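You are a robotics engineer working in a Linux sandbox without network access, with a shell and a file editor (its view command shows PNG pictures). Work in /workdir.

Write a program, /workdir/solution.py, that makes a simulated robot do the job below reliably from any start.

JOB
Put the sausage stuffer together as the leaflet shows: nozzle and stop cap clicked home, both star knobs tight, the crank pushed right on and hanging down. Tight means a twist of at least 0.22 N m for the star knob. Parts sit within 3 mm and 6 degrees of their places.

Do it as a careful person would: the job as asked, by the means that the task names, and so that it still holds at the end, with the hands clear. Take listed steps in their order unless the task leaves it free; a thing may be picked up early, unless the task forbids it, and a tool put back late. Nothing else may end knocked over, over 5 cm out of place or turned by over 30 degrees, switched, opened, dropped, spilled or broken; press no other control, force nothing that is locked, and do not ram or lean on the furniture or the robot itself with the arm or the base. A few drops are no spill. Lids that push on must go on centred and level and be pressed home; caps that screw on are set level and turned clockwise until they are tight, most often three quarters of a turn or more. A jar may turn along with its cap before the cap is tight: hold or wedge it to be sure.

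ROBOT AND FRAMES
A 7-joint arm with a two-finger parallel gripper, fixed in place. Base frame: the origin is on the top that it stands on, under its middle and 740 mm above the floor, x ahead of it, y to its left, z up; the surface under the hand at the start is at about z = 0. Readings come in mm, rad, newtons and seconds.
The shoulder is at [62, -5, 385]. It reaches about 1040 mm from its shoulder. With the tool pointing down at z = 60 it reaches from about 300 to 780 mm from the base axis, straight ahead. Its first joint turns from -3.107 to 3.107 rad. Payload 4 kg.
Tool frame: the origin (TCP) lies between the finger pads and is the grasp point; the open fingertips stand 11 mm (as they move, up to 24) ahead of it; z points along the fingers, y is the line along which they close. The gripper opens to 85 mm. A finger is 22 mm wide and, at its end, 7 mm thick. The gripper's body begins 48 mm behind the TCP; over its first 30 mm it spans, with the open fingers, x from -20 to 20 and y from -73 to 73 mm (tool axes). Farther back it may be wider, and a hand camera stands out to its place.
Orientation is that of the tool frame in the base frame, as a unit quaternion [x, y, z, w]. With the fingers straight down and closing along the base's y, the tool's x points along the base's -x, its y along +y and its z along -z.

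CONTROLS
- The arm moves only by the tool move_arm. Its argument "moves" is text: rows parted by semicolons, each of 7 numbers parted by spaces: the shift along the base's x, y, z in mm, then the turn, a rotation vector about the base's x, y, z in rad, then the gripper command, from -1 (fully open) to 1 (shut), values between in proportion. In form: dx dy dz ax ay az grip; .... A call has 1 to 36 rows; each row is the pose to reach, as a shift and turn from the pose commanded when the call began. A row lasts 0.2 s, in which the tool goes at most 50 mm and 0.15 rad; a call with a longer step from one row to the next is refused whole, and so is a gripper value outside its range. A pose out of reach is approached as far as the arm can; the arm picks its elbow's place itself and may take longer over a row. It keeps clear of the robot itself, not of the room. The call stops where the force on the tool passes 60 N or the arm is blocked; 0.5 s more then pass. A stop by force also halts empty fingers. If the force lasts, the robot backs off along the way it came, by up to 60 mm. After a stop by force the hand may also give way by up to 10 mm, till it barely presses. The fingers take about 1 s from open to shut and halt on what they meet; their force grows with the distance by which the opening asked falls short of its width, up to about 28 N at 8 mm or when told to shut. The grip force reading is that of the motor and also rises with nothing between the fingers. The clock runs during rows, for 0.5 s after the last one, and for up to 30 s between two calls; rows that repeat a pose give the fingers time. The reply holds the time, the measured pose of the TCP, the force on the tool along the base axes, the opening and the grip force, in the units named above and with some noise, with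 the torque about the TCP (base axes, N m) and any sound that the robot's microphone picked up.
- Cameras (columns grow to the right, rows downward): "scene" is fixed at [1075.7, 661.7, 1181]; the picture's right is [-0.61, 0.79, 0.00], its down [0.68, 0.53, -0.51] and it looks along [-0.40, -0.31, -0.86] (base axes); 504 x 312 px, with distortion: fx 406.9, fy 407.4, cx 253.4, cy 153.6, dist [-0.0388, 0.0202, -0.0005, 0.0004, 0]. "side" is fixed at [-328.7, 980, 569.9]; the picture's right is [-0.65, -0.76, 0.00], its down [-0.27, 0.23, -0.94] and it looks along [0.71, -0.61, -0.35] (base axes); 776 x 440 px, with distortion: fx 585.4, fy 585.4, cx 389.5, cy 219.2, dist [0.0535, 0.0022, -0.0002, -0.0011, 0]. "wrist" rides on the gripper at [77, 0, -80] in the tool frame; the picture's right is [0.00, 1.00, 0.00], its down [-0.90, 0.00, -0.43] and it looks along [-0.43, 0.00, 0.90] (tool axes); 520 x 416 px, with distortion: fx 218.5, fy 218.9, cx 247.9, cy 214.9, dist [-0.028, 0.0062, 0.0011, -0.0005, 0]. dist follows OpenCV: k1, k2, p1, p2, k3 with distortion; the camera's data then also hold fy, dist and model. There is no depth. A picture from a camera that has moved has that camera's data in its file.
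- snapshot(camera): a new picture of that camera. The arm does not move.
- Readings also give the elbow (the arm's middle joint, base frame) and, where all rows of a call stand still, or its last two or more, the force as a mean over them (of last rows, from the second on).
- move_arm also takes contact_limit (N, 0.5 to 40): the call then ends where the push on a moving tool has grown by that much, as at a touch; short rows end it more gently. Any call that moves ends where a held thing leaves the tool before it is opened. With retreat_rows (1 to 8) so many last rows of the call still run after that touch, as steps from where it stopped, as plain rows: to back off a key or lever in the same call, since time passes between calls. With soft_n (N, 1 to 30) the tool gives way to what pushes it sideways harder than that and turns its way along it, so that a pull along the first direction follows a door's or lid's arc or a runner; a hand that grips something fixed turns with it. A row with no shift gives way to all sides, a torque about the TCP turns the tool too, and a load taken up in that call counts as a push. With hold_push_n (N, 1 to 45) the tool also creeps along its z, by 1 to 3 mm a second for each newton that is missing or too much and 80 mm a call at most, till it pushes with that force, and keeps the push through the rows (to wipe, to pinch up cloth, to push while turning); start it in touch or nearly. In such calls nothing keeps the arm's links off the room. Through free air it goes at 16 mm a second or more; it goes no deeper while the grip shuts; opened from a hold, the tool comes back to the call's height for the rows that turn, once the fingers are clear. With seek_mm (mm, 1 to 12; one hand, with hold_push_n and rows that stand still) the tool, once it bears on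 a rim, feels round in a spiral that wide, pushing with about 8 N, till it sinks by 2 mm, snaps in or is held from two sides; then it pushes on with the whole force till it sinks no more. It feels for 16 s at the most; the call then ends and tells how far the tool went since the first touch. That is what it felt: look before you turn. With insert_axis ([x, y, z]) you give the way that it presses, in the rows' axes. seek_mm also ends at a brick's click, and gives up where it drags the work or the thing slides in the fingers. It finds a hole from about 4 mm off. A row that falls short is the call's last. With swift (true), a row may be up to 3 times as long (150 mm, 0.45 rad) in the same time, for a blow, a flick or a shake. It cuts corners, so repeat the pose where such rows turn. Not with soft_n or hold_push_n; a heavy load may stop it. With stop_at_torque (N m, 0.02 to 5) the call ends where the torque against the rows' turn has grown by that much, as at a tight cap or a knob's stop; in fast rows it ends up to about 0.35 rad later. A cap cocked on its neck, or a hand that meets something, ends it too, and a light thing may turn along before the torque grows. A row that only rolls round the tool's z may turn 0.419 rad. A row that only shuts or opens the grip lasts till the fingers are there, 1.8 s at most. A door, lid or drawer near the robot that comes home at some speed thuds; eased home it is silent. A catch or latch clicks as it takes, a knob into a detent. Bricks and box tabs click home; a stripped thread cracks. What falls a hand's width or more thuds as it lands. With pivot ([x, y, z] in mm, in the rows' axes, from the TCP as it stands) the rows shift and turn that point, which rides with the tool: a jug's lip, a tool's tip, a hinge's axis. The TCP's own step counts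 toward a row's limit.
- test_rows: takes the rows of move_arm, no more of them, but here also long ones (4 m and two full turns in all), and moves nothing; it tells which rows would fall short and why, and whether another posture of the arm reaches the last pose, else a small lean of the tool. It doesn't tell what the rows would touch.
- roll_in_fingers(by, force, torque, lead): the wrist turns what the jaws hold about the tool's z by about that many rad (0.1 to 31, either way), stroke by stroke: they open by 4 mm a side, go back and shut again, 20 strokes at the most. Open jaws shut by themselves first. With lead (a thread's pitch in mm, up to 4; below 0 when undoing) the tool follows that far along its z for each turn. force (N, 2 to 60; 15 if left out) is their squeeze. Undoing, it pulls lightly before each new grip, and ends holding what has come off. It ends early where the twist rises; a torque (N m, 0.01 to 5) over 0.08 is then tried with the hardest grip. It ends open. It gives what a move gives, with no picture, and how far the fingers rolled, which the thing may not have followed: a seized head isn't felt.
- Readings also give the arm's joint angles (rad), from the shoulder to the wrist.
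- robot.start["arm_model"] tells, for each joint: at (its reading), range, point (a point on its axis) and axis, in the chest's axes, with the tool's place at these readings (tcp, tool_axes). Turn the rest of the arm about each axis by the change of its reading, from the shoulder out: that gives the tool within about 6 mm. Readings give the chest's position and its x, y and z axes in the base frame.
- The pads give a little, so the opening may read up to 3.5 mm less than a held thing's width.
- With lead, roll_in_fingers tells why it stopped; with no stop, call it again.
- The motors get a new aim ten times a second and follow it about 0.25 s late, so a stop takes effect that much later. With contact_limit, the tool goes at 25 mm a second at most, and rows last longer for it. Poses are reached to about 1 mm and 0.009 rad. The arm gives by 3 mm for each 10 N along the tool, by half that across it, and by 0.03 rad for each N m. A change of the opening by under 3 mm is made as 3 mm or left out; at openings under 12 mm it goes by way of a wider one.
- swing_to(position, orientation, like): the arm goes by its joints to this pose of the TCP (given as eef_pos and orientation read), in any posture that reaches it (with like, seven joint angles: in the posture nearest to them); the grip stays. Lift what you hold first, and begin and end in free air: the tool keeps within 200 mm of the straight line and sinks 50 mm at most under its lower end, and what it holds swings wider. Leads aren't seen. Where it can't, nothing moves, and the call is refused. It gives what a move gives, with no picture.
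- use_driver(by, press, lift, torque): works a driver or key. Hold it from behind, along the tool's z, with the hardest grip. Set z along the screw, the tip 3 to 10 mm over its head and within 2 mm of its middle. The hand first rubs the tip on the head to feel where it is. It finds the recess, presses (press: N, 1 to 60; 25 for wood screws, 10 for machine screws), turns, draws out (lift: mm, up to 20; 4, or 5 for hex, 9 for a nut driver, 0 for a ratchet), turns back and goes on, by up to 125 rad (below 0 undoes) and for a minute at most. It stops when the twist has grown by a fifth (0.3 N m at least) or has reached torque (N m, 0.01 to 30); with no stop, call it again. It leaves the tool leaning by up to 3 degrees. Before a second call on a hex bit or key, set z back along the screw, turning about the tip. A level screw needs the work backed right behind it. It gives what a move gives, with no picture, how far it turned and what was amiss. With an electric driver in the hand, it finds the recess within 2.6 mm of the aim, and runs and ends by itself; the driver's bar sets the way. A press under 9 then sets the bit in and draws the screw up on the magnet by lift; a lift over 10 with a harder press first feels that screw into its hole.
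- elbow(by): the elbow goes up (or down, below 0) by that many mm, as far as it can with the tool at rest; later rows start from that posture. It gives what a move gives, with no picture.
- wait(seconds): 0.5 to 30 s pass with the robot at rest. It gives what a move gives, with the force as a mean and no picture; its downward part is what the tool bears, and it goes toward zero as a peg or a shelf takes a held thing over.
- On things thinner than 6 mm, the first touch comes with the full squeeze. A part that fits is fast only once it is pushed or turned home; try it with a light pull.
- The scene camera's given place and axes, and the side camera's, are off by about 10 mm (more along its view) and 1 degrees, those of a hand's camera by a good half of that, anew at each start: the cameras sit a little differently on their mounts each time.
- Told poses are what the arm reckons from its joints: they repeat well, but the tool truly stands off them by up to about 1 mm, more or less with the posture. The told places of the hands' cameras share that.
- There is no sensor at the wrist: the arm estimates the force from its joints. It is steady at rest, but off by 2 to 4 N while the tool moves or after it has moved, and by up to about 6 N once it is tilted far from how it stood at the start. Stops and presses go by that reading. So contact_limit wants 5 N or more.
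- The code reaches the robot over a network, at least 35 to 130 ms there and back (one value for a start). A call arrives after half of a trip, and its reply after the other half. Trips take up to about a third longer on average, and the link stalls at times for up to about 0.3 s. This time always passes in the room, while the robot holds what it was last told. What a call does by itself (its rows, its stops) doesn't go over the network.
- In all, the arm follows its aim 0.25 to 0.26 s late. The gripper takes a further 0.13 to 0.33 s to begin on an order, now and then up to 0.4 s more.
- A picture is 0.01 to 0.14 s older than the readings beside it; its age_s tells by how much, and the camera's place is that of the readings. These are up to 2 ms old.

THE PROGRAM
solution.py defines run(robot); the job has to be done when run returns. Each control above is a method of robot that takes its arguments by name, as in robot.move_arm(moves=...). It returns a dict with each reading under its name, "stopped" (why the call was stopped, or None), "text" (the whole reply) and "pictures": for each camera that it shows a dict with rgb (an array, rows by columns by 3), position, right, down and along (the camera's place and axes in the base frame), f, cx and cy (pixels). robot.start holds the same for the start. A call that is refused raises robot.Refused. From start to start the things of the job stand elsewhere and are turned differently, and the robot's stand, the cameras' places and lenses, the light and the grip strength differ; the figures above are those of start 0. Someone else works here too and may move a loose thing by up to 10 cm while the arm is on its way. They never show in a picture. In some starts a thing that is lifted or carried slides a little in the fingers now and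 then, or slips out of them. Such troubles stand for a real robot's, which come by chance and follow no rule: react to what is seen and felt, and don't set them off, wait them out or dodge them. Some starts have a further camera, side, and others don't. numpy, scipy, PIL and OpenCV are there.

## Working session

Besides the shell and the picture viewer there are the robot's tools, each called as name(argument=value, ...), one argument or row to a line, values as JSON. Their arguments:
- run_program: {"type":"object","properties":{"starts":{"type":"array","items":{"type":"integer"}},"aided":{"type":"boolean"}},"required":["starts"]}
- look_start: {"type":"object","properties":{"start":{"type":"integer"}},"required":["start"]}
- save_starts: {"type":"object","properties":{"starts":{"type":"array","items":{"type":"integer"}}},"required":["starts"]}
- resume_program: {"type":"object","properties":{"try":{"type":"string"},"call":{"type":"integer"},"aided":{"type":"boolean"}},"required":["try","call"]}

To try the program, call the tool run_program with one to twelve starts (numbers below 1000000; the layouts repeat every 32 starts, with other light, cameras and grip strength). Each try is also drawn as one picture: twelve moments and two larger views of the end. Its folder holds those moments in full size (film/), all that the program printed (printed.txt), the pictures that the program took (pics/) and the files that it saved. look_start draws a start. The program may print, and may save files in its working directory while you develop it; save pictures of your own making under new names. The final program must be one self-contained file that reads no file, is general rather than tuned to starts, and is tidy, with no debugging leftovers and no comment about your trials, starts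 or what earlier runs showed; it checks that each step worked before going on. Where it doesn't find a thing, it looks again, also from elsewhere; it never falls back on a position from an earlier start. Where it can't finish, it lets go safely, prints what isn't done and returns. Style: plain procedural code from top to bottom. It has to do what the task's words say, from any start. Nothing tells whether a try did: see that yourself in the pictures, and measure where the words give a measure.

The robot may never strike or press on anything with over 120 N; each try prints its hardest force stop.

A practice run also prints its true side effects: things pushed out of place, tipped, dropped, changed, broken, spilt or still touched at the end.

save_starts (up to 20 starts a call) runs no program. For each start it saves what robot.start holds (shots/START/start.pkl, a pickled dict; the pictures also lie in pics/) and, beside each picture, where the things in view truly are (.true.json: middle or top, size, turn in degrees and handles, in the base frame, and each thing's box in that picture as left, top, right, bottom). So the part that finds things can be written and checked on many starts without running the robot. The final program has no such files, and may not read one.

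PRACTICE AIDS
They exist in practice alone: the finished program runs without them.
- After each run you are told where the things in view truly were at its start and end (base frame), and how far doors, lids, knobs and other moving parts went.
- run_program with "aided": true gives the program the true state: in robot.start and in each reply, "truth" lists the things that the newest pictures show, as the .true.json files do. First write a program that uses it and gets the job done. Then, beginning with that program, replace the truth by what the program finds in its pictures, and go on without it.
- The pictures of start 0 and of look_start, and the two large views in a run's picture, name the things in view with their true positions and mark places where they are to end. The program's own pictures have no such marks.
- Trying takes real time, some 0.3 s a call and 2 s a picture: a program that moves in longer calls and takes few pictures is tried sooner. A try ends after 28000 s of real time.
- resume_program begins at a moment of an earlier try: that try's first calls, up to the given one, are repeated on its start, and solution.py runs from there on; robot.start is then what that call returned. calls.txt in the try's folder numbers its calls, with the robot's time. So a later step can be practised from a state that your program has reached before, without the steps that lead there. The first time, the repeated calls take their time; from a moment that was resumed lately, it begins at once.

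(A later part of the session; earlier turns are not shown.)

```bash
cd /workdir; cat src/d_see.py src/e_find.py
```

```text
# ---------------------------------------------------------------------------
# Pictures, and fitting a shape's outline to the edges in them
# ---------------------------------------------------------------------------

def make_view(picture, tool=None, opening=0):
    axes = Rotation.from_matrix(np.column_stack([picture["right"], picture["down"], picture["along"]])).as_matrix()
    view = {"image": picture["rgb"].astype(np.float32), "told": pose(picture["position"], axes), "tool": tool,
            "lens": [picture["f"], picture.get("fy", picture["f"]), picture["cx"], picture["cy"],
                     *picture.get("dist", [0] * 5)], "opening": opening}
    return view


def place_camera(job, view):
    """Give a view its calibrated camera pose and the mask of what the hand hides."""
    hand = np.zeros(view["image"].shape[:2], np.uint8)
    view["camera"] = view["told"]
    if view["tool"] is not None:
        view["camera"] = view["told"] @ job["mount"]
        lattice = np.stack(np.meshgrid(*[np.linspace(0, 1, 5)] * 3), -1).reshape(-1, 3)
        for low, high in hand_boxes(view["opening"])[:11]:
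            P = apply(inv(view["camera"]) @ view["tool"], low + lattice * (high - low))
            cv2.fillConvexPoly(hand, cv2.convexHull(project(view, P[P[:, 2] > 10]).round().astype(np.int32)), 1)
        hand = cv2.dilate(hand, np.ones((5, 5), np.uint8))
    view["hand"] = hand > 0
    return view


def take_picture(job):
    settle(job)
    picture = job["robot"].snapshot(camera="wrist")["pictures"]["wrist"]
    return place_camera(job, make_view(picture, job["tool"], job["opening"]))


def project(view, P):
    """Pixels of points given in the camera's frame."""
    fx, fy, cx, cy, k1, k2, p1, p2, k3 = view["lens"]
    depth = np.maximum(P[..., 2], 1)
    x, y = np.clip(P[..., 0] / depth, -2.5, 2.5), np.clip(P[..., 1] / depth, -2.5, 2.5)
    r2 = x * x + y * y
    k = 1 + r2 * (k1 + r2 * (k2 + r2 * k3))
    return np.stack([cx + fx * (x * k + 2 * p1 * x * y + p2 * (r2 + 2 * x * x)),
                     cy + fy * (y * k + 2 * p2 * x * y + p1 * (r2 + 2 * y * y))], -1)


def hidden(P, triangles):
    """Which points lie behind any of the triangles (all in the camera's frame)."""
    a, b, c = triangles.transpose(1, 0, 2)
    normal = np.cross(b - a, c - a)
    front = np.sum(normal * a, 1) < 0
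    a, b, c, normal = a[front], b[front], c[front], normal[front]
    near = P - 1.5 * unit(P)
    inside = near @ normal.T < np.sum(normal * a, 1)
    for u, v in ((a, b), (b, c), (c, a)):
        inside &= P @ np.cross(u, v).T <= 0
    return inside.any(1)


def in_sight(view, P):
    """Which points (in the camera's frame) are in the picture and not behind the hand."""
    uv = project(view, P)
    seen = (P[:, 2] > 20) & (uv.min(1) > 4) & (uv < np.array(view["image"].shape[1::-1]) - 5).all(1)
    if view["tool"] is not None:
        T = inv(view["tool"]) @ view["camera"]
        boxes = hand_boxes(view["opening"])[:11] + [[-1.5], [1.5]]
        cuts = (boxes - T[:3, 3]) / (P @ T[:3, :3].T + 1e-9)[:, None, None]
        enter, leave = cuts.min(2).max(2), cuts.max(2).min(2)
        seen &= ~((enter < leave) & (enter < 1) & (leave > 0)).any(1)
    return seen


def outline_points(shape, T, view, cover):
    """Indices of the shape's edge points that show in a view; T is its pose in the camera's frame."""
    sight = unit(inv(T)[:3, 3] - shape["points"])
    facing = np.einsum("nki,ni->nk", shape["sides"], sight)
    low, high = facing.min(1), facing.max(1)
    index = np.flatnonzero((low <= 0) & (high > 0) | shape["sharp"] & (low > 0.12))
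    P = apply(T, shape["points"][index])
    keep = in_sight(view, P)
    index, P = index[keep], P[keep]
    return index[~hidden(P, np.concatenate([apply(T, shape["triangles"]), cover]))]


def find_edges(shape, T, view, index, reach):
    """For each outline point: its normal in the picture, and the strongest edges across it."""
    P = apply(T, shape["points"][index])
    uv = project(view, P)
    along = project(view, P + shape["spans"][index] @ T[:3, :3].T) - uv
    length, along = norm(along, axis=1), unit(along)
    across = along[:, ::-1] * [1, -1]
    offsets = np.arange(-reach - 1.5, reach + 1.6, 0.5)
    grid = uv[:, None] + offsets[:, None] * across[:, None]
    profile = sum(cv2.remap(view["image"], (grid + k * along[:, None]).astype(np.float32), None,
                            cv2.INTER_CUBIC, borderMode=cv2.BORDER_REPLICATE) for k in (-1, 0, 1)) / 3
    slope = norm(profile[:, 3:] - profile[:, :-3], axis=2) / 1.5
    left, mid, right = slope[:, :-2], slope[:, 1:-1], slope[:, 2:]
    strength = np.where((mid > left) & (mid >= right) & (mid > np.maximum(5, 0.15 * slope.max(1, keepdims=True))), mid, 0)
    where = offsets[1:-4] + 0.75 + 0.25 * (left - right) / np.minimum(left - 2 * mid + right, -1e-6)
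    best = np.argsort(-strength, 1)[:, :4]
    return {"across": across, "length": np.minimum(length, 3),
            "at": np.take_along_axis(where, best, 1) + np.sum(uv * across, 1)[:, None],
            "strength": np.take_along_axis(strength, best, 1)}


def weigh(found, position, spread):
    """Distance of each outline point from the edge that suits it best, and the weight that it gets."""
    gap = position[..., None] - found["at"]
    weight = found["strength"] / (found["strength"] + 20) / (1 + (gap / spread) ** 2) ** 2
    return np.take_along_axis(gap, weight.argmax(-1)[..., None], -1)[..., 0], weight.max(-1) * found["length"]


def best_step(found, x, leeway, reach, tries):
    """The change of x that lays the outline on the edges, sought from several first guesses, and its support."""
    J = found["slope"]
    steps = np.random.default_rng(0).normal(size=(tries, len(x))) * leeway * (np.arange(tries) > 0)[:, None]
    steps *= np.minimum(1, 0.6 * reach / (np.std(steps @ J.T, axis=1, keepdims=True) + 1e-9))
    for spread in np.geomspace(reach / 2, 0.8, 7):
        gap, weight = weigh(found, found["position"] + steps @ J.T, spread)
        steps -= np.linalg.solve((J.T * weight[:, None]) @ J + np.diag(leeway ** -2),
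                                 ((weight * gap) @ J + (x + steps) / leeway ** 2)[..., None])[..., 0]
    support = weigh(found, found["position"] + steps @ J.T, 1.2)[1].sum(1)
    best = np.argmax(support - np.sum(((x + steps) / leeway) ** 2, 1))
    return steps[best], support[best] / found["length"].sum()


def covering(view, others):
    """Triangles, in the camera's frame, of the (shape, pose) pairs that may hide something."""
    return np.concatenate([np.zeros((0, 3, 3))] + [apply(inv(view["camera"]) @ T, shape["triangles"])
                                                   for shape, T in others])


def fit_outline(shape, views, seen_as, leeway, reaches=(5, 3, 2), others=(), start=None):
    """Adjust the numbers x until the shape, at pose seen_as(x, view) before each camera, lies on the edges.

    leeway is how far each number is expected to stray from zero. Returns x and the share of the outline
    that is borne out by edges."""
    leeway = np.array(leeway, float)
    x = np.zeros(len(leeway)) if start is None else np.array(start, float)
    covers = [covering(view, others) for view in views]
    support = 0
    for reach in reaches:
        terms = []
        for view, cover in zip(views, covers):
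            T = seen_as(x, view)
            index = outline_points(shape, T, view, cover)
            if len(index) < 8:
                continue
            found = find_edges(shape, T, view, index, reach)
            at = np.array([np.sum(project(view, apply(seen_as(y, view), shape["points"][index])) * found["across"], 1)
                           for y in (x, *(x + 1e-4 * np.eye(len(x))))])
            terms.append({**found, "position": at[0], "slope": (at[1:] - at[0]).T / 1e-4})
        if not terms:
            return x, 0
        found = {key: np.concatenate([term[key] for term in terms]) for key in terms[0]}
        step, support = best_step(found, x, leeway, reach, 30 if reach > 3 else 1)
        x = x + step
    return x, support


def fit_pose(shape, T, views, leeway, frame=None, **options):
    """Refine a thing's pose. leeway: expected errors along and about the axes of frame (default: upright at T)."""
    frame = shift(*T[:3, 3]) if frame is None else frame
    local = inv(frame) @ T
    x, support = fit_outline(shape, views, lambda x, view: inv(view["camera"]) @ frame @ twist(x) @ local,
                             leeway, **options)
    return frame @ twist(x) @ local, support


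# ---------------------------------------------------------------------------
# Finding things: colours at a few telling points first, then the outline
# ---------------------------------------------------------------------------

# Mean and spread of log(red / green), log(blue / green) and log(brightness), each less that of the bench.
COLOURS = {"bench": [(0, 0.01, -0.1), (0.06, 0.05, 0.3)], "pale": [(0.18, -0.15, 0.2), (0.08, 0.08, 0.32)],
           "dark": [(0.16, -0.11, -0.95), (0.13, 0.1, 0.3)], "red": [(1.1, -0.18, 0), (0.3, 0.15, 0.45)],
           "wood": [(0.33, -0.48, 0.3), (0.12, 0.14, 0.25)], "brown": [(0.55, -0.46, -0.4), (0.16, 0.16, 0.33)]}


def colour_maps(view):
    """For each colour, how likely each pixel is to have it."""
    if "colours" not in view:
        logs = np.log(cv2.GaussianBlur(view["image"], (0, 0), 0.6) + 6)
        hue = np.stack([logs[..., 0] - logs[..., 1], logs[..., 2] - logs[..., 1], logs.max(2)], -1)
        blue = (hue[..., 1] - hue[..., 0] > 0.14) & (hue[..., 2] > 4) & ~view["hand"]
        hue -= np.median(hue[blue], 0) if blue.sum() > 500 else [-0.19, 0.12, 5]
        odds = np.array([(1 + np.sum(((hue - mean) / spread) ** 2, 2) / 8) ** -5.5 / np.prod(spread) ** 0.5
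                         for mean, spread in COLOURS.values()], np.float32)
        view["colours"] = dict(zip(COLOURS, odds / odds.sum(0)))
    return view["colours"]


def colour_at(views, colours, points):
    """How likely points in the room have one of the colours: a mean over the views that show them."""
    total, count = np.full(points.shape[:-1], 0.03), np.full(points.shape[:-1], 0.1)
    for view in views:
        P = apply(inv(view["camera"]), points)
        uv = project(view, P).astype(np.float32)
        shown = cv2.remap((~view["hand"]).astype(np.float32), uv, None, cv2.INTER_NEAREST) * (P[..., 2] > 20)
        total += shown * cv2.remap(sum(colour_maps(view)[c] for c in colours.split()), uv, None, cv2.INTER_LINEAR)
        count += shown
    return total / count


def colour_match(shape, T, views, others=()):
    """How well a shape's colours suit the pictures at pose T, and the share of it that they can show."""
    shares, facing = [], 0
    for view in views:
        C = inv(view["camera"]) @ T
        index = np.flatnonzero((np.sum(unit(inv(C)[:3, 3] - shape["skin"]) * shape["normals"], 1) > 0.35)
                               & (shape["colours"] != "any"))
        index = index[::1 + len(index) // 200]
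        facing += len(index)
        P = apply(C, shape["skin"][index])
        seen = in_sight(view, P) & ~hidden(P, np.concatenate([apply(C, shape["triangles"]), covering(view, others)]))
        pixels = project(view, P[seen]).round().astype(int)
        shares += [colour_maps(view)[colour][v, u] for colour, (u, v) in zip(shape["colours"][index[seen]], pixels)]
    return np.sum(shares) / (len(shares) + 1), len(shares) / (facing + 1)


def search(name, views, middle, reach, height=0):
    """Poses within reach of the middle at which the colours suit a thing, with scores, the best first."""
    step, turns, probes = PROBES[name]
    span = int(max(norm(points, axis=1).max() for _, _, points in probes) / step) + 2
    ticks = np.arange(-span - reach // step, span + reach // step + 1) * step
    x, y = np.meshgrid(middle[0] + ticks, middle[1] + ticks, indexing="ij")
    layers = [colour_at(views, colours, np.stack([x, y, 0 * x + z + height], -1)).ravel() for colours, z, _ in probes]
    cells = np.flatnonzero((np.hypot(x - middle[0], y - middle[1]).ravel() <= reach) & (layers[0] > 0.15))
    best, best_yaw = np.zeros(x.size), np.zeros(x.size)
    for yaw in np.arange(turns) * 2 * np.pi / turns:
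        left, score = cells, np.ones(len(cells))
        for layer, (_, _, points) in zip(layers, probes):
            offsets = (points @ turn(yaw * Z)[:2, :2].T / step).round().astype(int) @ [len(ticks), 1]
            share = layer[left[:, None] + offsets].mean(1)
            left, score = left[share > 0.12], (score * share)[share > 0.12]
        best_yaw[left[score > best[left]]] = yaw
        best[left] = np.maximum(best[left], score)
    found, x, y = [], x.ravel(), y.ravel()
    while len(found) < 4 and best.max() > 0:
        k = best.argmax()
        found.append((best[k] ** (1 / len(probes)), shift(0, 0, height) @ standing(x[k], y[k], best_yaw[k])))
        best[np.hypot(x - x[k], y - y[k]) < 25] = 0
    return found


def spots(*places):
    return np.array(places, float)


def along(corners):
    """Points along a closed outline."""
    return np.concatenate([corners + (np.roll(corners, -1, 0) - corners) * t for t in np.arange(6) / 6])


# Grid step, number of turns to try, and groups of (colours, height, points). The first group holds the origin.
PROBES = {
    "base": (4, 60, [("dark", 52, circle(4, n=6)), ("pale", 52, circle(26, n=12)),
                     ("pale", 5, along(rectangle(-86, 86, -81, 51))), ("bench", 0, along(rectangle(-105, 105, -100, 70))),
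                     ("pale", 5, spots((-80, -75), (80, -75), (-60, -75), (60, -75))),
                     ("bench", 0, spots((-80, 72), (80, 72), (-60, 72), (60, 72)))]),
    "barrel": (2, 1, [("bench dark", 99, circle(30, n=12)), ("pale", 99, circle(43.5)), ("bench dark", 99, circle(37)),
                      ("bench", 99, circle(51))]),
    "piston": (3, 1, [("pale dark", 22, circle(5, n=6)), ("pale", 20, circle(22)), ("pale", 20, circle(34)),
                      ("bench", 8, circle(50))]),
    "bridge": (3, 60, [("red dark", 44, circle(3, n=6)), ("red", 44, circle(12, 2, n=8)),
                       ("red", 7, along(rectangle(-72, -40, -9, 9))), ("red", 7, along(rectangle(40, 72, -9, 9))),
                       ("pale", 32, spots(*[(12, -y) for y in range(22, 66, 4)])),
                       ("bench", 4, along(rectangle(-88, 88, -24, 24)))]),
    "knob": (2, 1, [("dark", 27, circle(6, n=6)), ("dark", 27, circle(14)), ("bench", 20, circle(25))]),
    "cap": (2, 1, [("dark", 20, circle(3, n=6)), ("dark", 18, circle(9)), ("bench", 16, circle(17))]),
    "crank": (2, 72, [("pale dark bench", 18, spots((0, 0))), ("pale", 18, along(rectangle(-8, 8, -8, 8))),
                      ("pale", 6, along(rectangle(-4, 4, -50, -18))), ("brown", 45, circle(5, 0, -65, 6)),
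                      ("bench", 6, along(rectangle(-17, 17, -82, 18)))]),
    "nozzle": (3, 72, [("pale", 32, circle(4, n=6)), ("pale", 32, spots(*[(0, -y) for y in range(8, 92, 6)])),
                       ("pale", 32, spots((0, 4), (0, 21))), ("wood", 10, along(rectangle(-18, 18, -80, 10))),
                       ("bench", 26, spots((-8, -102), (0, -102), (8, -102), (-8, 33), (0, 33), (8, 33)))]),
    "pin": (2, 48, [("red", 8, spots((0, -4), (0, -9), (0, -14), (3, -9), (-3, -9))),
                    ("pale dark", 7, spots(*[(0, y) for y in range(5, 32, 3)])), ("bench", 6, circle(17, 0, -9))]),
    "block": (3, 24, [("wood brown dark", 40, spots((0, 0))), ("wood", 40, along(rectangle(-19, 19, -19, 19))),
                      ("wood", 40, circle(10, n=8)), ("bench", 30, along(rectangle(-34, 34, -34, 34)))]),
    "rest": (3, 60, [("wood pale", 5, spots((0, 0))), ("wood brown", 5, spots(*[(x, y) for x in (-19, 19) for y in (-20, 0, 20)])),
                     ("wood", 26, rectangle(-19, 19, -37, 37)), ("bench", 5, along(rectangle(-33, 33, -58, 58)))]),
    "leaflet": (6, 120, [("pale", 12, spots((0, 5))), ("bench", 0, np.c_[-200:201:40, [-9] * 11]),
                         ("pale", 14, np.c_[-200:201:40, [6] * 11]), ("pale wood", 90, spots((-200, 49), (200, 49))),
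                         ("bench", 40, spots((-222, 20), (222, 20)))]),
}
LYING = {"nozzle": shift(0, 0, 26) @ FORWARD, "pin": shift(0, 0, 7.4) @ FORWARD}
ON_BENCH, ROUGHLY = [4, 4, 0.5, 0.003, 0.003, 0.1], [8, 8, 8, 0.02, 0.02, 0.08]


def locate(job, name, views, middle, reach, leeway=ON_BENCH):
    """The poses near the middle at which a thing may stand on the bench, with their merits, the best first."""
    found = search(name, views, middle, reach, job["bench"])
    fitted = []
    for score, T in found:
        if score > 0.8 * found[0][0]:
            T, support = fit_pose(SHAPES[name], T @ LYING.get(name, SAME), views, leeway, reaches=(6, 4, 3, 2))
            fitted.append((score ** 2 * support, T))
    return sorted(fitted, key=lambda pair: -pair[0])


def calibrate(job, views):
    """From views all round the base: where the camera truly sits on the hand, and where the base stands."""
    base = job["things"]["base"]
    found = [(view, locate(job, "base", [view], base[:2, 3], 70, ROUGHLY)) for view in views]
    seen = [(view, inv(view["camera"]) @ poses[0][1]) for view, poses in found if poses and poses[0][0] > 0.15]
    if len(seen) < 3:
        raise Trouble("the base shows in too few pictures")
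    base = standing(*base[:2, 3], heading(seen[0][0]["camera"] @ seen[0][1]))
    corners = np.c_[rectangle(-90, 90, -90, 60), np.zeros(4)]

    def misfit(x):
        gaps = [apply(view["told"] @ twist(x[:6]) @ T, corners) - apply(base @ twist(x[6:]), corners) for view, T in seen]
        return np.r_[np.ravel(gaps), x / [10, 10, 10, 0.02, 0.02, 0.02, 50, 50, 1, 0.002, 0.002, 0.2]]

    x = least_squares(misfit, np.zeros(12), loss="soft_l1", x_scale=np.tile([1, 1, 1, 0.003, 0.003, 0.003], 2)).x
    x, support = fit_outline(SHAPES["base"], views,
                             lambda x, view: inv(view["told"] @ twist(x[:6])) @ base @ twist(x[6:]),
                             [10, 10, 10, 0.02, 0.02, 0.02, 50, 50, 0.3, 1e-4, 1e-4, 0.2], (4, 3, 2, 2), start=x)
    job["mount"], job["things"]["base"] = twist(x[:6]), base @ twist(x[6:])
    job["bench"] = job["things"]["base"][2, 3]
    for view in views:
        place_camera(job, view)
    return support
```

```bash
cd /workdir; cat src/f_plan.py
```

```text
# ---------------------------------------------------------------------------
# Room for the hand, and ways through it
# ---------------------------------------------------------------------------

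WORKSPACE = np.array([[-640, -560, 0], [700, 410, 950]])     # about the base; a wall stands behind the leaflet
ALLOWANCE = np.array([1, 1, 2, 2, 2] * 2 + [3, 5, 5, 5, 5, 8])     # mm kept free round each of the hand's boxes
CORNERS = np.array(list(np.ndindex(2, 2, 2)))[:, None]


def shape_of(name):
    return SHAPES[name.split()[0]]


def raised(T, by):
    return shift(0, 0, by) @ T


def backed(T, by):
    return T @ shift(0, 0, -by)


def obstacles(job, *leave_out):
    points = np.concatenate([apply(T, shape_of(name)["skin"]) for name, T in job["things"].items() if name not in leave_out])
    cells, cell_of = np.unique((points / 20).round(), axis=0, return_inverse=True)
    return {"points": points, "cells": cells * 20, "cell of": cell_of.ravel(), "tree": cKDTree(points)}


def box_gaps(boxes, P):
    return (norm(np.maximum(np.maximum(boxes[:, 0] - P[:, None], P[:, None] - boxes[:, 1]), 0), axis=2) - ALLOWANCE).min(1)


def slack(job, room, T, opening, load=None):
    """Spare room (mm, 30 at most) round the hand and forearm at pose T, and round the points that they carry."""
    boxes, spare = hand_boxes(opening), [30]
    corners = apply(inv(job["things"]["base"]) @ T, np.where(CORNERS, boxes[:, 0], boxes[:, 1]))
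    spare.append((np.minimum(corners - WORKSPACE[0], WORKSPACE[1] - corners).min(2) - ALLOWANCE).min())
    cells = apply(inv(T), room["cells"])
    near = np.flatnonzero((np.abs(cells - [20, 0, -165]) < [125, 125, 245]).all(1))
    gaps = np.full(len(cells), 99.0)
    gaps[near] = box_gaps(boxes, cells[near])
    close = (gaps < min(gaps.min() + 25, 48))[room["cell of"]]
    spare.append(box_gaps(boxes, apply(inv(T), room["points"][close])).min(initial=30))
    q = posture(job, T)[0]
    elbow = job["shoulder"] + job["upper arm"] * (turn(q[0] * Z) @ turn(q[1] * Y))[:3, 2]
    forearm = np.linspace(elbow, backed(T, job["hand length"])[:3, 3], 8)
    spare.append(room["tree"].query(forearm, distance_upper_bound=100)[0].min() - 60)
    if load is not None:
        points = apply(T, load)
        spare += [room["tree"].query(points, distance_upper_bound=30)[0].min() - 1, points[:, 2].min() - job["bench"] + 1]
    return min(spare)


def strain(job, room, poses, opening):
    """A cost for working at the poses: it grows near joint limits and obstacles, and is endless beyond them."""
    postures = [posture(job, T) for T in poses]
    margin = min(margin for _, margin in postures)
    if margin < 0.12 or np.abs(np.diff([q for q, _ in postures], axis=0)[:, 6]).max(initial=0) > 4:
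        return np.inf
    spare = 30
    for T in poses:
        spare = min(spare, slack(job, room, T, opening))
        if spare < 0:
            return np.inf
    lean = angle_between(poses[0][:3, 2], -Z)
    return (lean ** 2 + 8 * max(0, 0.5 - margin) ** 2 + 1.5 / (2 + spare) + max(0, 0.2 - abs(postures[0][0][5]))
            + 0.02 * postures[0][0][6] ** 2)


def carried_points(job):
    if job["held"]:
        return apply(job["in hand"], shape_of(job["held"])["skin"][::3])


def exits(T):
    """Short ways from pose T to places from which the hand might rise."""
    yield [T]
    for back in (50, 110):
        yield [T, backed(T, back)]
    for back in (0, 50, 110):
        for side in circle(70, n=8):
            yield [T, backed(T, back), shift(*side, 0) @ backed(T, back)]


def route(job, B):
    """Legs from the present pose to pose B: out and up, across (turning about the arm's first axis), down and in."""
    A, room, load = job["aim"], obstacles(job, job["held"]), carried_points(job)

    def clear(poses, needed):
        fine = subdivide(poses, 12, 0.1)
        postures = [posture(job, T) for T in [poses[0], *fine]]
        return (min(margin for _, margin in postures) > min(0.1, postures[0][1] - 0.02)
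                and np.abs(np.diff([q[6] for q, _ in postures])).max() < 4
                and all(slack(job, room, T, job["opening"], load) > needed for T in fine))

    def lifted(T, height):
        place = polar(job, raised(T, max(0, height - T[2, 3])))
        easy = place * [1, 0, 1, 0, 0, 1] + [0, 450, 0, 0, 0, 0]
        higher = [from_polar(job, *between) for between in np.linspace(place, easy, 16)]
        return next((high for high in higher if posture(job, high)[1] > min(0.2, posture(job, T)[1] - 0.01)), higher[0])

    def climb(ways, height, needed):
        while ways and not clear([*ways[0], lifted(ways[0][-1], height)], needed):
            del ways[0]
        if not ways:
            raise Trouble("no clear way for the hand")
        return [*ways[0], lifted(ways[0][-1], height)]

    ends = [slack(job, room, T, job["opening"], load) for T in (A, B)]
    far = distance(A, B, 200) > 40
    ways = [list(exits(T)) for T in (A, B)]
    for height in max(A[2, 3], B[2, 3]) + np.arange(0, 391, 30):
        up, down = (climb(way, height, min(4, end - 1)) for way, end in zip(ways, ends))
        for extra in 2 * np.pi * np.array([0, 1, -1])[:, None] * np.eye(6)[5]:
            across = [from_polar(job, *place) for place in np.linspace(polar(job, up[-1]), polar(job, down[-1]) + extra, 13)]
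            if clear(across, 18 if far else min(ends) - 1):
                return [leg[1:] for leg in (up, across, down[::-1]) if not np.allclose(leg, leg[0], atol=1e-4)]
    raise Trouble("no clear way for the hand")


# ---------------------------------------------------------------------------
# Grasps. Every part goes home along its own -z.
# ---------------------------------------------------------------------------

def pinch(width, point, depth, yaw, tilt):
    """The tool's pose with the fingertips so deep beyond a point; tilt > 0 leans it to the camera's side."""
    return shift(*point) @ turn(yaw * Z) @ turn(np.radians(tilt) * Y) @ DOWN @ shift(0, 0, depth - fingertip(width))


def low_pinch(width, y, yaw, tilt, height=1.8):
    """The tool's pose for a low thing at y: the fingers' lowest corner stays just over the bench."""
    side = 1 if tilt > 0 else -1
    corner = side * np.interp(abs(tilt), [0, 15, 30, 45, 60], [11, 9, 3.5, 0, -3])
    point = apply(standing(0, y, yaw), np.array([corner, 0, height]))
    return pinch(width, point, 0, yaw, tilt) @ shift(-11 * side, 0, 0)


QUARTER = np.pi / 2
TILTS = (0, -12, 12, -24, 24, -36, 36, -48)

# For each part: its place on the base; the way (mm) from first touch to there; the last mm of that, which take a
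# push of so many N; its number of like turns; grasps to fit it with, further ones to move it with and ones to press
# it home with, each as (width, tool pose as the part lies, extra cost).
PARTS = {
    "nozzle": {"place": shift(0, -82, 26.5) @ FORWARD, "way": 26, "stiff": 10, "push": 26, "turns": 24,
               "fit": [(20.2, pinch(20.2, (0, -39, 26), 12, yaw, tilt), 0)
                       for yaw in (-QUARTER, QUARTER) for tilt in (0, -12, 12, -24, -36)]},
    "pin": {"place": shift(11.8, -69.9, 47.3), "way": 34, "stiff": 8, "push": 12, "turns": 24,
            "fit": [(14.6, low_pinch(14.6, -10, QUARTER, tilt), 0) for tilt in (-45, -55)],
            "move": [(14.6 + 12 * abs(skew), low_pinch(14.6, -9.3, yaw + skew, tilt), 2 * abs(skew))
                     for yaw in (-QUARTER, QUARTER) for skew in (0, -0.3, 0.3, -0.6, 0.6) for tilt in (0, 15, -15, -30, -45)]
            + [(14.6, low_pinch(14.6, -9.3, yaw, tilt, 4.5), 0.7) for yaw in (-QUARTER, QUARTER) for tilt in (0, 20, -20, -35)]
            + [(53, low_pinch(53, 7.5, yaw, tilt), 1) for yaw in (0, np.pi) for tilt in (0, 15, -15, -30, -40)],
            "press": [(14.6, LYING["pin"] @ pinch(14.6, (0, 0, 12), 6, 0, tilt), 0) for tilt in TILTS[:3]]},
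    "barrel": {"place": shift(0, 0, 52), "way": 10, "stiff": 2, "push": 5, "turns": 24,
               "fit": [(7, shift(42.3, 0, 92) @ turn(0.13 * Y) @ pinch(7, (0, 0, 0), 16, yaw, tilt), abs(tilt) / 30)
                       for yaw in (-QUARTER, QUARTER) for tilt in TILTS[:5]]},
    "piston": {"place": shift(0, 0, 52), "way": 100, "stiff": 3, "push": 8, "turns": 24,
               "fit": [(13.6, pinch(13.6, (0, 0, 150), 14, 0, tilt), 0) for tilt in TILTS]},
    "bridge": {"place": shift(0, 0, 152), "way": 78, "stiff": 3, "push": 8, "turns": 1,
               "fit": [(44, pinch(44, (2, 0, 32), 12, yaw, tilt), 0) for yaw in (-QUARTER, QUARTER) for tilt in TILTS[:7]],
               "move": [(32, pinch(32, (-10, 0, 32), 12, yaw, tilt), 0.3) for yaw in (0, np.pi) for tilt in TILTS]},
    "knob": {"place": shift(66.1, 0, 159.7), "way": 13.3, "stiff": 10, "push": 5, "turns": 24,
             "fit": [(38, pinch(38, (0, 0, 23), 5.5, QUARTER, 0), 0)],
             "move": [(38, pinch(38, (0, 0, 23), 7, QUARTER, tilt), 0) for tilt in TILTS]},
    "cap": {"place": shift(0, 0, 220.6), "way": 9, "stiff": 6, "push": 16, "turns": 24,
            "fit": [(26, pinch(26, (0, 0, 18), 9, 0, tilt), abs(tilt) / 30) for tilt in TILTS[:3]],
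            "move": [(26, pinch(26, (0, 0, 18), 8, 0, tilt), 0) for tilt in TILTS]},
    "crank": {"place": shift(0, 0, 152) @ SHAFT @ shift(0, 0, 49.1), "way": 20.5, "stiff": 14, "push": 22, "turns": 1,
              "fit": [(22.2, low_pinch(22.2, 0, np.sign(tilt) * QUARTER, tilt), 0) for tilt in (-45, -55, -35, -20, 25, 15, 1)],
              "move": [(22, pinch(22, (0, -65, 42), 12, yaw, tilt), 0.3) for yaw in np.arange(12) * np.pi / 6 for tilt in TILTS]
              + [(22.2, low_pinch(22.2, 0, yaw, tilt), 0) for yaw in (-QUARTER, QUARTER) for tilt in (0, 15, -15, -30)]},
}
STEPS = ["nozzle", "pin", "barrel", "piston", "bridge", "knob 1", "knob 2", "cap", "crank"]


def part_of(name):
    return PARTS[name.split()[0]]


def lying(name):
    return LYING.get(name.split()[0], SAME)


def like_turns(name):
    n = part_of(name)["turns"]
    return [turn(2 * np.pi * k / n * Z) for k in range(n)]


def best_pick(job, room, name, P, width, G):
    """The easiest way to take a part at pose P with grasp G: (cost, the like pose of the part, opening)."""
    best = (np.inf, P, width)
    for S in like_turns(name):
        T = P @ S @ G
        if angle_between(T[:3, 2], -Z) ** 2 < min(best[0], 1.2):
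            for spare, extra in ((22, 0), (9, 0.5)):
                cost = extra + strain(job, room, [T, backed(T, 35), backed(T, 70), raised(T, 50), raised(T, 120)], width + spare)
                best = min(best, (cost, P @ S, width + spare), key=lambda option: option[0])
                if cost < np.inf:
                    break
    return best


def home_of(job, name):
    return job["things"]["base"] @ turn(np.pi * Z * (name == "knob 2")) @ part_of(name)["place"]


def best_fitting(job, room, name, width, G):
    """The easiest way to bring a part home with grasp G: (cost, the part's pose there)."""
    best, way = (np.inf, None), part_of(name)["way"]
    for S in [turn(k * np.pi / 12 * Z) for k in range(24)] if part_of(name)["turns"] > 1 else [SAME]:
        Q = home_of(job, name) @ S
        T = backed(Q, -8 * (name == "pin")) @ G
        if angle_between(T[:3, 2], -Z) ** 2 < best[0]:
            cost = strain(job, room, [T, backed(Q, -way / 2) @ G, backed(Q, -way - 12) @ G, backed(T, 60)], width + 9)
            best = min(best, (cost, Q), key=lambda option: option[0])
    return best


def grasps_of(name, *uses):
    return [(width, inv(lying(name)) @ G, extra) for use in uses for width, G, extra in part_of(name).get(use, [])]


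def in_nozzle_lane(job, points):
    x, y, _ = apply(inv(job["things"]["base"]), points).T
    return (np.abs(x) < 48) & (y < -85) & (y > -235)


def free_spots(job, room):
    """A few places on the bare bench within easy reach, the best first."""
    base = job["things"]["base"]
    grid = apply(base, np.mgrid[-400:401:20, -220:141:20, 0:1].reshape(3, -1).T.astype(float))
    taken = np.concatenate([room["cells"][room["cells"][:, 2] < 250], grid[in_nozzle_lane(job, grid)]])
    free = cKDTree(taken[:, :2]).query(grid[:, :2])[0]
    bare = np.min([colour_at(job["survey"], "bench", grid[None] + [*side, 0])[0] for side in circle(45, n=4)], 0) > 0.3
    worth = np.minimum(free, 130) - 0.4 * np.maximum(0, np.abs(norm((grid - job["shoulder"])[:, :2], axis=1) - 490) - 70)
    worth[(free < 45) | ~bare] = -np.inf
    while worth.max() > -np.inf:
        spot = grid[worth.argmax()]
        yield spot
        worth[norm(grid - spot, axis=1) < 70] = -np.inf


def pick_plans(job, name, *uses):
    """The ways to take a part from where it is, the best first."""
    room, plans = obstacles(job, name), []
    for width, G, extra in grasps_of(name, *uses):
        cost, P, opening = best_pick(job, room, name, job["things"][name], width, G)
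        if cost < np.inf:
            plans.append({"cost": cost + extra, "from": P, "grasp": G, "width": width, "opening": opening})
    return sorted(plans, key=lambda plan: plan["cost"])


def cheapest(plans):
    return min((plan for plan in plans if plan["cost"] < np.inf), key=lambda plan: plan["cost"], default=None)


def plan_fitting(job, name):
    """The best plan to take a part from where it lies and fit it, or None."""
    room, plans = obstacles(job, name), []
    for pick in pick_plans(job, name, "fit"):
        cost, Q = best_fitting(job, room, name, pick["width"], pick["grasp"])
        plans.append({**pick, "cost": pick["cost"] + cost, "to": Q})
    return cheapest(plans)


def plan_pressing(job, name):
    return cheapest(pick_plans(job, name, "press" if "press" in part_of(name) else "fit"))


def plan_placing(job, name, picks):
    """The best plan to put a part, taken in one of these ways, at a free place from which it can be fitted, or None."""
    room, fixed = obstacles(job, name), obstacles(job, *[other for other in STEPS if other not in job["done"]])
    later = [(extra + best_fitting(job, fixed, name, width, G)[0], width, G) for width, G, extra in grasps_of(name, "fit")]
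    later = sorted(later, key=lambda option: option[0])[:3]
    skin, plans = apply(lying(name), shape_of(name)["skin"][::5]), []
    middle = (skin.min(0) + skin.max(0)) / 2 * [1, 1, 0]
    for count, spot in enumerate(free_spots(job, room) if picks else []):
        for yaw in np.arange(12) * np.pi / 6:
            level = shift(*spot) @ turn(yaw * Z) @ shift(*-middle)
            points, Q = apply(level, skin), level @ lying(name)
            if room["tree"].query(points)[0].min() < 25 or in_nozzle_lane(job, points).any():
                continue
            again = min(extra + best_pick(job, room, name, Q, width, G)[0] for extra, width, G in later)
            for pick in picks if again < np.inf else []:
                T = Q @ pick["grasp"]
                cost = strain(job, room, [T, backed(T, 70), raised(T, 50)], pick["width"] + 22)
                plans.append({**pick, "cost": pick["cost"] + cost + again, "to": Q})
        if count >= 2 and cheapest(plans):
            break
    return cheapest(plans)


def plan_moving(job, name):
    return plan_placing(job, name, pick_plans(job, name, "fit", "move")[:4])
```

```bash
cd /workdir; cat src/g_look.py src/h_job.py
```

```text
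# ---------------------------------------------------------------------------
# Getting about and looking
# ---------------------------------------------------------------------------

def arrive(job, T):
    """Make up for what the arm sags or was put off its aim by."""
    for _ in range(2):
        if distance(job["tool"], T, 80) > 1.5:
            job["aim"] = job["tool"]
            move(job, T, mm=10, rad=0.04)


def travel(job, T):
    for leg in route(job, T):
        if not move(job, *leg):
            raise Trouble("the arm did not get through")
    arrive(job, T)


def viewpoint(job, target, far, lean, roll):
    """The tool's pose for a picture of the target."""
    bearing = np.arctan2(*(target - job["shoulder"])[1::-1])
    R = (turn(bearing * Z) @ turn([*lean, 0]) @ turn(roll * Z) @ DOWN)[:3, :3]
    return pose(target - R @ (far * CAMERA[:3, :3] @ unit(np.array([0, -0.15, 1])) + CAMERA[:3, 3]), R)


def look_at(job, target, far, lean=(0, 0), roll=0):
    """Take a picture of the target, with the tool leaning and rolled about as given as far as there is room."""
    room, options = obstacles(job, job["held"]), []
    for more_lean in (0, -0.2, 0.2, -0.4, 0.4, -0.6, -0.8):
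        for more_roll in (0, -0.8, 0.8, -1.6, 1.6, -2.4, 2.4):
            for farther in (0, 100):
                T = viewpoint(job, target, far + farther, np.add(lean, (0, more_lean)), roll + more_roll)
                options.append((more_lean ** 2 + 0.1 * more_roll ** 2 + farther / 200, T))
    for _, T in sorted(options, key=lambda option: option[0]):
        if posture(job, T)[1] > 0.25 and slack(job, room, T, job["opening"], carried_points(job)) > 20:
            travel(job, T)
            return take_picture(job)
    raise Trouble("no place to look from")


def on_base(job, x, y, z=0):
    return apply(job["things"]["base"], np.array([x, y, z], float))


def points_of(job, name):
    return apply(job["things"][name], shape_of(name)["skin"])


def middle_of(job, name):
    points = points_of(job, name)
    return (points.min(0) + points.max(0)) / 2


def loose_parts(job):
    return [name for name in STEPS if name in job["things"] and name not in job["done"] and name != job["held"]]


def find_base(job):
    """Roughly place the base from the first pictures, or else from more that are taken on the spot."""
    views = [place_camera(job, make_view(picture, job["tool"] if camera == "wrist" else None, job["opening"]))
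             for camera, picture in job["robot"].start["pictures"].items()]
    way = np.sign(job["reply"]["joint angles"][6])
    for _ in range(3):
        found = [option for view in views for option in locate(job, "base", [view], (400, 0), 700, ROUGHLY)]
        merit, T = max(found, key=lambda option: option[0], default=(0, None))
        if merit > 0.15:
            return standing(*T[:2, 3], heading(T))
        move(job, job["aim"] @ turn(1.7 * way * Z))
        views = [take_picture(job)]
    raise Trouble("the stuffer's base is not to be seen")


def identify(job, name, views, middle, reach):
    """Enter a thing's pose if the pictures show it within reach of the middle, where nothing else stands."""
    taken = obstacles(job, name, "rest")["tree"]
    for merit, T in locate(job, name.split()[0], views, middle[:2], reach):
        if merit > 0.1 and np.mean(taken.query(apply(T, shape_of(name)["skin"]))[0] < 4) < 0.3:
            job["things"][name] = T
            return True
    return False


def survey(job):
    """Find the base, calibrate the hand's camera on it, and find everything else."""
    base = find_base(job)
    job["things"] = {"base": base, "stand": SAME, "leaflet": base @ shift(0, 170, 0), "unseen": base}
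    views = [look_at(job, on_base(job, 0, -30), 480)]
    for lean, roll in (((0, -0.4), -2.5), ((0.35, 0), -1.4), ((0, 0.15), 0), ((-0.35, 0), 1.4), ((0, -0.1), 2.5)):
        views.append(look_at(job, on_base(job, 0, -15, 60), 360, lean, roll))
    views += [look_at(job, on_base(job, x, -60), 450) for x in (-300, 300)]
    calibrate(job, views)
    job["survey"] = views
    del job["things"]["unseen"]
    identify(job, "leaflet", views, on_base(job, 0, 210), 200)
    for name in ["block", "rest", *STEPS]:
        identify(job, name, views, on_base(job, 0, 0), 560)
    for name in STEPS:
        if name not in job["things"]:
            look_for(job, name)


def look_for(job, name):
    """Find a thing anew: first round where it was last, then all over the bench."""
    places = [on_base(job, x, -30) for x in (0, -300, 300)]
    if name in job["things"]:
        places.insert(0, middle_of(job, name) * [1, 1, 0])
        del job["things"][name]
    for place in places:
        views = [look_at(job, place, 400, lean, roll) for lean, roll in (((0.3, 0), -1), ((0, 0), 0), ((-0.3, 0), 1))]
        if identify(job, name, views, place, 300):
            return
    raise Trouble("the %s is not to be seen" % name)


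def in_front(job, name):
    """The things that may hide the named one."""
    return [(shape_of(other), T) for other, T in job["things"].items()
            if other not in (name, "stand") and norm((T - job["things"][name])[:2, 3]) < 300]


def refine(job, name, view, T, leeway, reaches, frame=None):
    """A thing's pose near T as a picture shows it, or None if edges and colours do not bear it out."""
    others = [] if name == job["held"] else in_front(job, name)
    T, support = fit_pose(shape_of(name), T, [view], leeway, frame, reaches=reaches, others=others)
    match, _ = colour_match(shape_of(name), T, [view], others)
    return T if support > 0.33 and (match > 0.35 or name == "barrel") else None


def look_over(job, name):
    """Check from above that a part, and whatever else shows, still lies where it did."""
    if name not in job["things"]:
        look_for(job, name)
    view = look_at(job, middle_of(job, name), 340)
    for other in [other for other in ("block", "rest") if other in job["things"]] + loose_parts(job):
        T = job["things"][other]
        shown = colour_match(shape_of(other), T, [view], in_front(job, other))[1]
        if shown > 0.7 and norm((T - view["camera"])[:3, 3]) < 550 and refine(job, other, view, T, ON_BENCH, (5, 3)) is None:
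            look_for(job, other)


def look_in_hand(job, view):
    """Find how the held part sits in the fingers."""
    name, frame = job["held"], view["tool"] @ shift(0, 0, 12)
    leeway = np.array([2, 2, 2, 0.05, 0.05, 0.03] if name == "barrel" else [2, 0.4, 1, 0.02, 0.05, 0.02])
    for factor, reaches in ((1, (12, 8, 5, 3)), (3, (24, 16, 8, 5, 3))):
        T = refine(job, name, view, view["tool"] @ job["in hand"], factor * leeway, reaches, frame)
        if T is not None:
            job["in hand"], job["things"][name] = inv(view["tool"]) @ T, T
            return
    raise Trouble("the %s does not sit right in the fingers" % name)


def stuffer_offset(job, view, name):
    """How far the stuffer seems to stand off its known pose, as the hand's camera sees it from here."""
    base = job["things"]["base"]
    built = joined([(shape_of(other), inv(base) @ job["things"][other]) for other in ["base", *job["done"]] if other != name])
    T, support = fit_pose(built, base, [view], [0.3, 0.3, 0.1, 1e-4, 1e-4, 2e-4], reaches=(4, 3),
                          others=[(shape_of(name), job["things"][name])])
    return T @ inv(base) if support > 0.3 else SAME


def look_at_seat(job, name):
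    """See how far a part that was put on the stuffer is short of its place; if in doubt, from more sides."""
    gap, spin = None, 0.3 if "knob" in name else 0.01
    for roll in (None, -1, 1):
        view = take_picture(job) if roll is None else look_at(job, middle_of(job, name), 260, (-0.4 * roll, 0), roll)
        offset = stuffer_offset(job, view, name)
        T = offset @ job["things"][name]
        T = refine(job, name, view, T, [0.7, 0.7, 5, 0.01, 0.01, spin], (9, 6, 3), T)
        if T is not None:
            gap = (inv(offset @ home_of(job, name)) @ T)[2, 3]
            job["things"][name] = backed(inv(offset) @ T, gap if gap < 2 else 0)
            if gap < 2:
                break
    if gap is None:
        look_for(job, name)
        raise Trouble("the %s has not stayed on the stuffer" % name)
    return gap


# ---------------------------------------------------------------------------
# Taking parts and putting them down
# ---------------------------------------------------------------------------

def hover(job, plan):
    """Bring the open hand before the grasp of a plan."""
    if plan["opening"] < job["opening"]:
        set_opening(job, plan["opening"])
    travel(job, backed(plan["from"] @ plan["grasp"], 70))
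    set_opening(job, plan["opening"])


def approach(job, name, planner):
    """Hover over a loose part, with a plan that a close picture bears out. None if there is no plan."""
    for _ in range(4):
        plan, before = planner(job, name), job["things"][name]
        if plan is None:
            return None
        hover(job, plan)
        T = refine(job, name, take_picture(job), before, ON_BENCH, (12, 8, 5, 3))
        if T is None:
            look_for(job, name)
            continue
        job["things"][name] = T
        if distance(before, T, 40) < 5:
            return {**plan, "from": T @ inv(before) @ plan["from"]}
    raise Trouble("the %s does not stay put" % name)


def grasp(job, name, plan):
    T = plan["from"] @ plan["grasp"]
    move(job, T, mm=5, contact_limit=10)
    if distance(job["tool"], T, 0) < 4:
        set_opening(job, 0)
        if -5 < job["opening"] - plan["width"] < 5:
            job["held"], job["in hand"] = name, inv(job["tool"]) @ plan["from"]
            return
        set_opening(job, plan["opening"])
    move(job, backed(T, 70), mm=15)
    raise Trouble("the fingers did not close on the %s" % name)


def take(job, name, plan):
    grasp(job, name, plan)
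    move(job, raised(job["aim"], 12), mm=4)
    look_in_hand(job, take_picture(job))


def holding_at(job, Q):
    """The tool's pose that brings the held part to pose Q."""
    return Q @ inv(job["in hand"])


def let_go(job, Q, spare=11):
    """Release the held part at pose Q and draw the hand back."""
    job["things"][job["held"]], job["held"] = Q, None
    set_opening(job, job["opening"] + spare)
    job["aim"] = job["tool"]
    move(job, backed(job["aim"], 70), mm=15)


def set_down(job, Q):
    travel(job, raised(holding_at(job, Q), 15))
    look_in_hand(job, take_picture(job))
    move(job, holding_at(job, Q), mm=3, contact_limit=6)
    let_go(job, Q, 18)


def put_aside(job, name):
    """Move a part to a free place from which it can be fitted. False if there is no way to."""
    plan = approach(job, name, plan_moving)
    if plan:
        take(job, name, plan)
        set_down(job, plan["to"])
    return bool(plan)


def in_the_way(job, name, planner):
    """The loose part that most likely keeps the planner from a plan for the named one."""
    others = sorted(set(loose_parts(job)) - {name}, key=lambda other: norm(middle_of(job, other) - middle_of(job, name)))
    if not others:
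        raise Trouble("the %s cannot be got at" % name)
    for other in others:
        if planner({**job, "things": {key: T for key, T in job["things"].items() if key != other}}, name):
            return other
    return others[0]


def shift_part(job, name, depth=2):
    """Put a part aside, and before that whatever is in its way."""
    look_over(job, name)
    if not put_aside(job, name):
        if not depth:
            raise Trouble("the %s cannot be got at" % name)
        shift_part(job, in_the_way(job, name, plan_moving), depth - 1)
        shift_part(job, name, depth - 1)


def fetch(job, name):
    """Take a part so that it can be fitted, and return the pose at which it will be home."""
    for attempt in range(4):
        look_over(job, name)
        blocking = [other for other in loose_parts(job) if name == "nozzle" != other
                    and in_nozzle_lane(job, points_of(job, other)).any()]
        for other in blocking:
            shift_part(job, other)
        plan = approach(job, name, plan_fitting)
        if plan:
            take(job, name, plan)
            return plan["to"]
        if attempt % 2 or not put_aside(job, name):
            shift_part(job, in_the_way(job, name, plan_fitting if attempt % 2 else plan_moving))
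    raise Trouble("the %s cannot be taken so that it fits" % name)


# ---------------------------------------------------------------------------
# Fitting parts
# ---------------------------------------------------------------------------

PITCH = 1.5         # mm, of the knobs' thread
TIGHT = 0.4         # N m


def gap_to(job, Q):
    """How far the held part is short of pose Q, along its way in."""
    return (inv(Q) @ job["tool"] @ job["in hand"])[2, 3]


def slide(job, Q, gap, limit=8):
    """Move the held part along its way in or out until it is so far short of pose Q, or meets something."""
    move(job, shift(*(gap - gap_to(job, Q)) * Q[:3, 2]) @ job["aim"], mm=2, contact_limit=limit)
    return gap_to(job, Q)


def press(job, Q, force, **options):
    read(job, job["robot"].move_arm(moves=rows_text(job, [job["aim"]] * 10), hold_push_n=force,
                                    insert_axis=(-Q[:3, 2]).tolist(), **options))
    job["aim"] = job["tool"]
    return gap_to(job, Q)


def insert(job, name, Q):
    """Slide the held part into its place as far as it goes without a push."""
    way, stiff = part_of(name)["way"], part_of(name)["stiff"]
    travel(job, holding_at(job, backed(Q, -way - 14)))
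    for attempt in range(3):
        view = take_picture(job)
        look_in_hand(job, view)
        seat = stuffer_offset(job, view, name) @ Q
        T = holding_at(job, backed(seat, -way - 5))
        move(job, T, mm=5, rad=0.03)
        arrive(job, T)
        gap, before = slide(job, seat, stiff), np.inf
        while stiff + 1.5 < gap < before - 1.5 and (attempt or gap < way - 3):
            before, gap = gap, press(job, seat, 10, **{"seek_mm": 3} if attempt else {})
            if stiff + 1.5 < gap < before - 1.5:
                gap = slide(job, seat, stiff)
        if gap <= stiff + 1.5:
            return
        slide(job, seat, way + 14, 25)
    raise Trouble("the %s does not go in" % name)


def screw(job, Q, by):
    """Turn the held knob clockwise by so many rad and let go. True if it became tight on the way."""
    job["things"][job["held"]], job["held"] = Q, None
    place, tight = job["tool"][:2, 3], False
    for _ in range(6):
        if by < 0.5 or tight:
            break
        reply = read(job, job["robot"].roll_in_fingers(by=min(by, 12), force=20, torque=TIGHT, lead=PITCH))
        by, tight = by - reply["fingers rolled"], "rose to the torque" in reply["text"]
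        job["aim"], job["grip"] = job["tool"], 1 - job["opening"] / 42.5
        move(job, pose([*place, job["tool"][2, 3]], (turn(heading(job["tool"]) * Z) @ DOWN)[:3, :3]))
    above = raised(job["aim"], 70)
    move(job, above, mm=15)
    move(job, above @ turn(0.5 * job["reply"]["joint angles"][6] * Z))
    return tight


def drive_home(job, name, Q):
    """Push or screw the held part the last of its way, and let go of it."""
    gap = press(job, Q, part_of(name)["push"])
    if name in ("nozzle", "cap") and not job["snapped"]:
        gap = press(job, Q, part_of(name)["push"] + 10)
    press(job, Q, 2)
    if "knob" in name:
        screw(job, Q, max(1, (gap - 0.7) / PITCH * 2 * np.pi))
    else:
        let_go(job, backed(Q, -max(gap, 0)))


def on_its_way_home(job, name):
    if name not in job["things"]:
        return False
    offset = inv(home_of(job, name)) @ job["things"][name]
    return norm(offset[:2, 3]) < 5 and offset[2, 2] > 0.98 and offset[2, 3] < part_of(name)["way"]


def regrasp(job, name):
    """Take hold again of a part that is on the stuffer, and return the pose at which it will be home."""
    plan = plan_pressing(job, name)
    if plan is None:
        raise Trouble("the %s cannot be got at on the stuffer" % name)
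    hover(job, plan)
    grasp(job, name, plan)
    return backed(plan["from"], (inv(home_of(job, name)) @ plan["from"])[2, 3])


def fit_part(job, name):
    job["snapped"] = False
    if not on_its_way_home(job, name):
        Q = fetch(job, name)
        insert(job, name, Q)
        if name == "pin":
            let_go(job, backed(Q, -gap_to(job, Q) / 2))
        else:
            drive_home(job, name, Q)
    if look_at_seat(job, name) > 2:
        drive_home(job, name, regrasp(job, name))
        if look_at_seat(job, name) > 3:
            raise Trouble("the %s is not home" % name)
    job["done"].append(name)


def tighten(job, name):
    if not screw(job, regrasp(job, name), 36) or look_at_seat(job, name) > 3:
        raise Trouble("the %s is not tight" % name)


# ---------------------------------------------------------------------------
# The job
# ---------------------------------------------------------------------------

def recover(job):
    """After trouble: end with an empty hand."""
    settle(job, 1.5)
    job["aim"], name = job["tool"], job["held"]
    if name and job["opening"] < 3:
        job["things"][name], job["held"] = job["tool"] @ job["in hand"], None
        set_opening(job, 40)
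        look_for(job, name)
    elif name:
        plan = plan_placing(job, name, [{"cost": 0, "grasp": inv(job["in hand"]), "width": job["opening"]}])
        if plan is None:
            raise Trouble("no place to put the %s down" % name)
        set_down(job, plan["to"])


def keep_trying(job, step, *names):
    for attempt in range(6):
        try:
            if attempt:
                recover(job)
            return step(job, *names)
        except Trouble as trouble:
            print("Trouble:", trouble)
    raise Trouble("too much trouble")


def work(job):
    if "survey" not in job:
        keep_trying(job, survey)
    for name in STEPS:
        if name not in job["done"]:
            keep_trying(job, fit_part, name)
            for knob in ("knob 2", "knob 1", "knob 2") if name == "knob 2" else ():
                keep_trying(job, tighten, knob)
    look_at(job, on_base(job, 0, -30, 120), 380)


def run(robot):
    work(start_job(robot))
```

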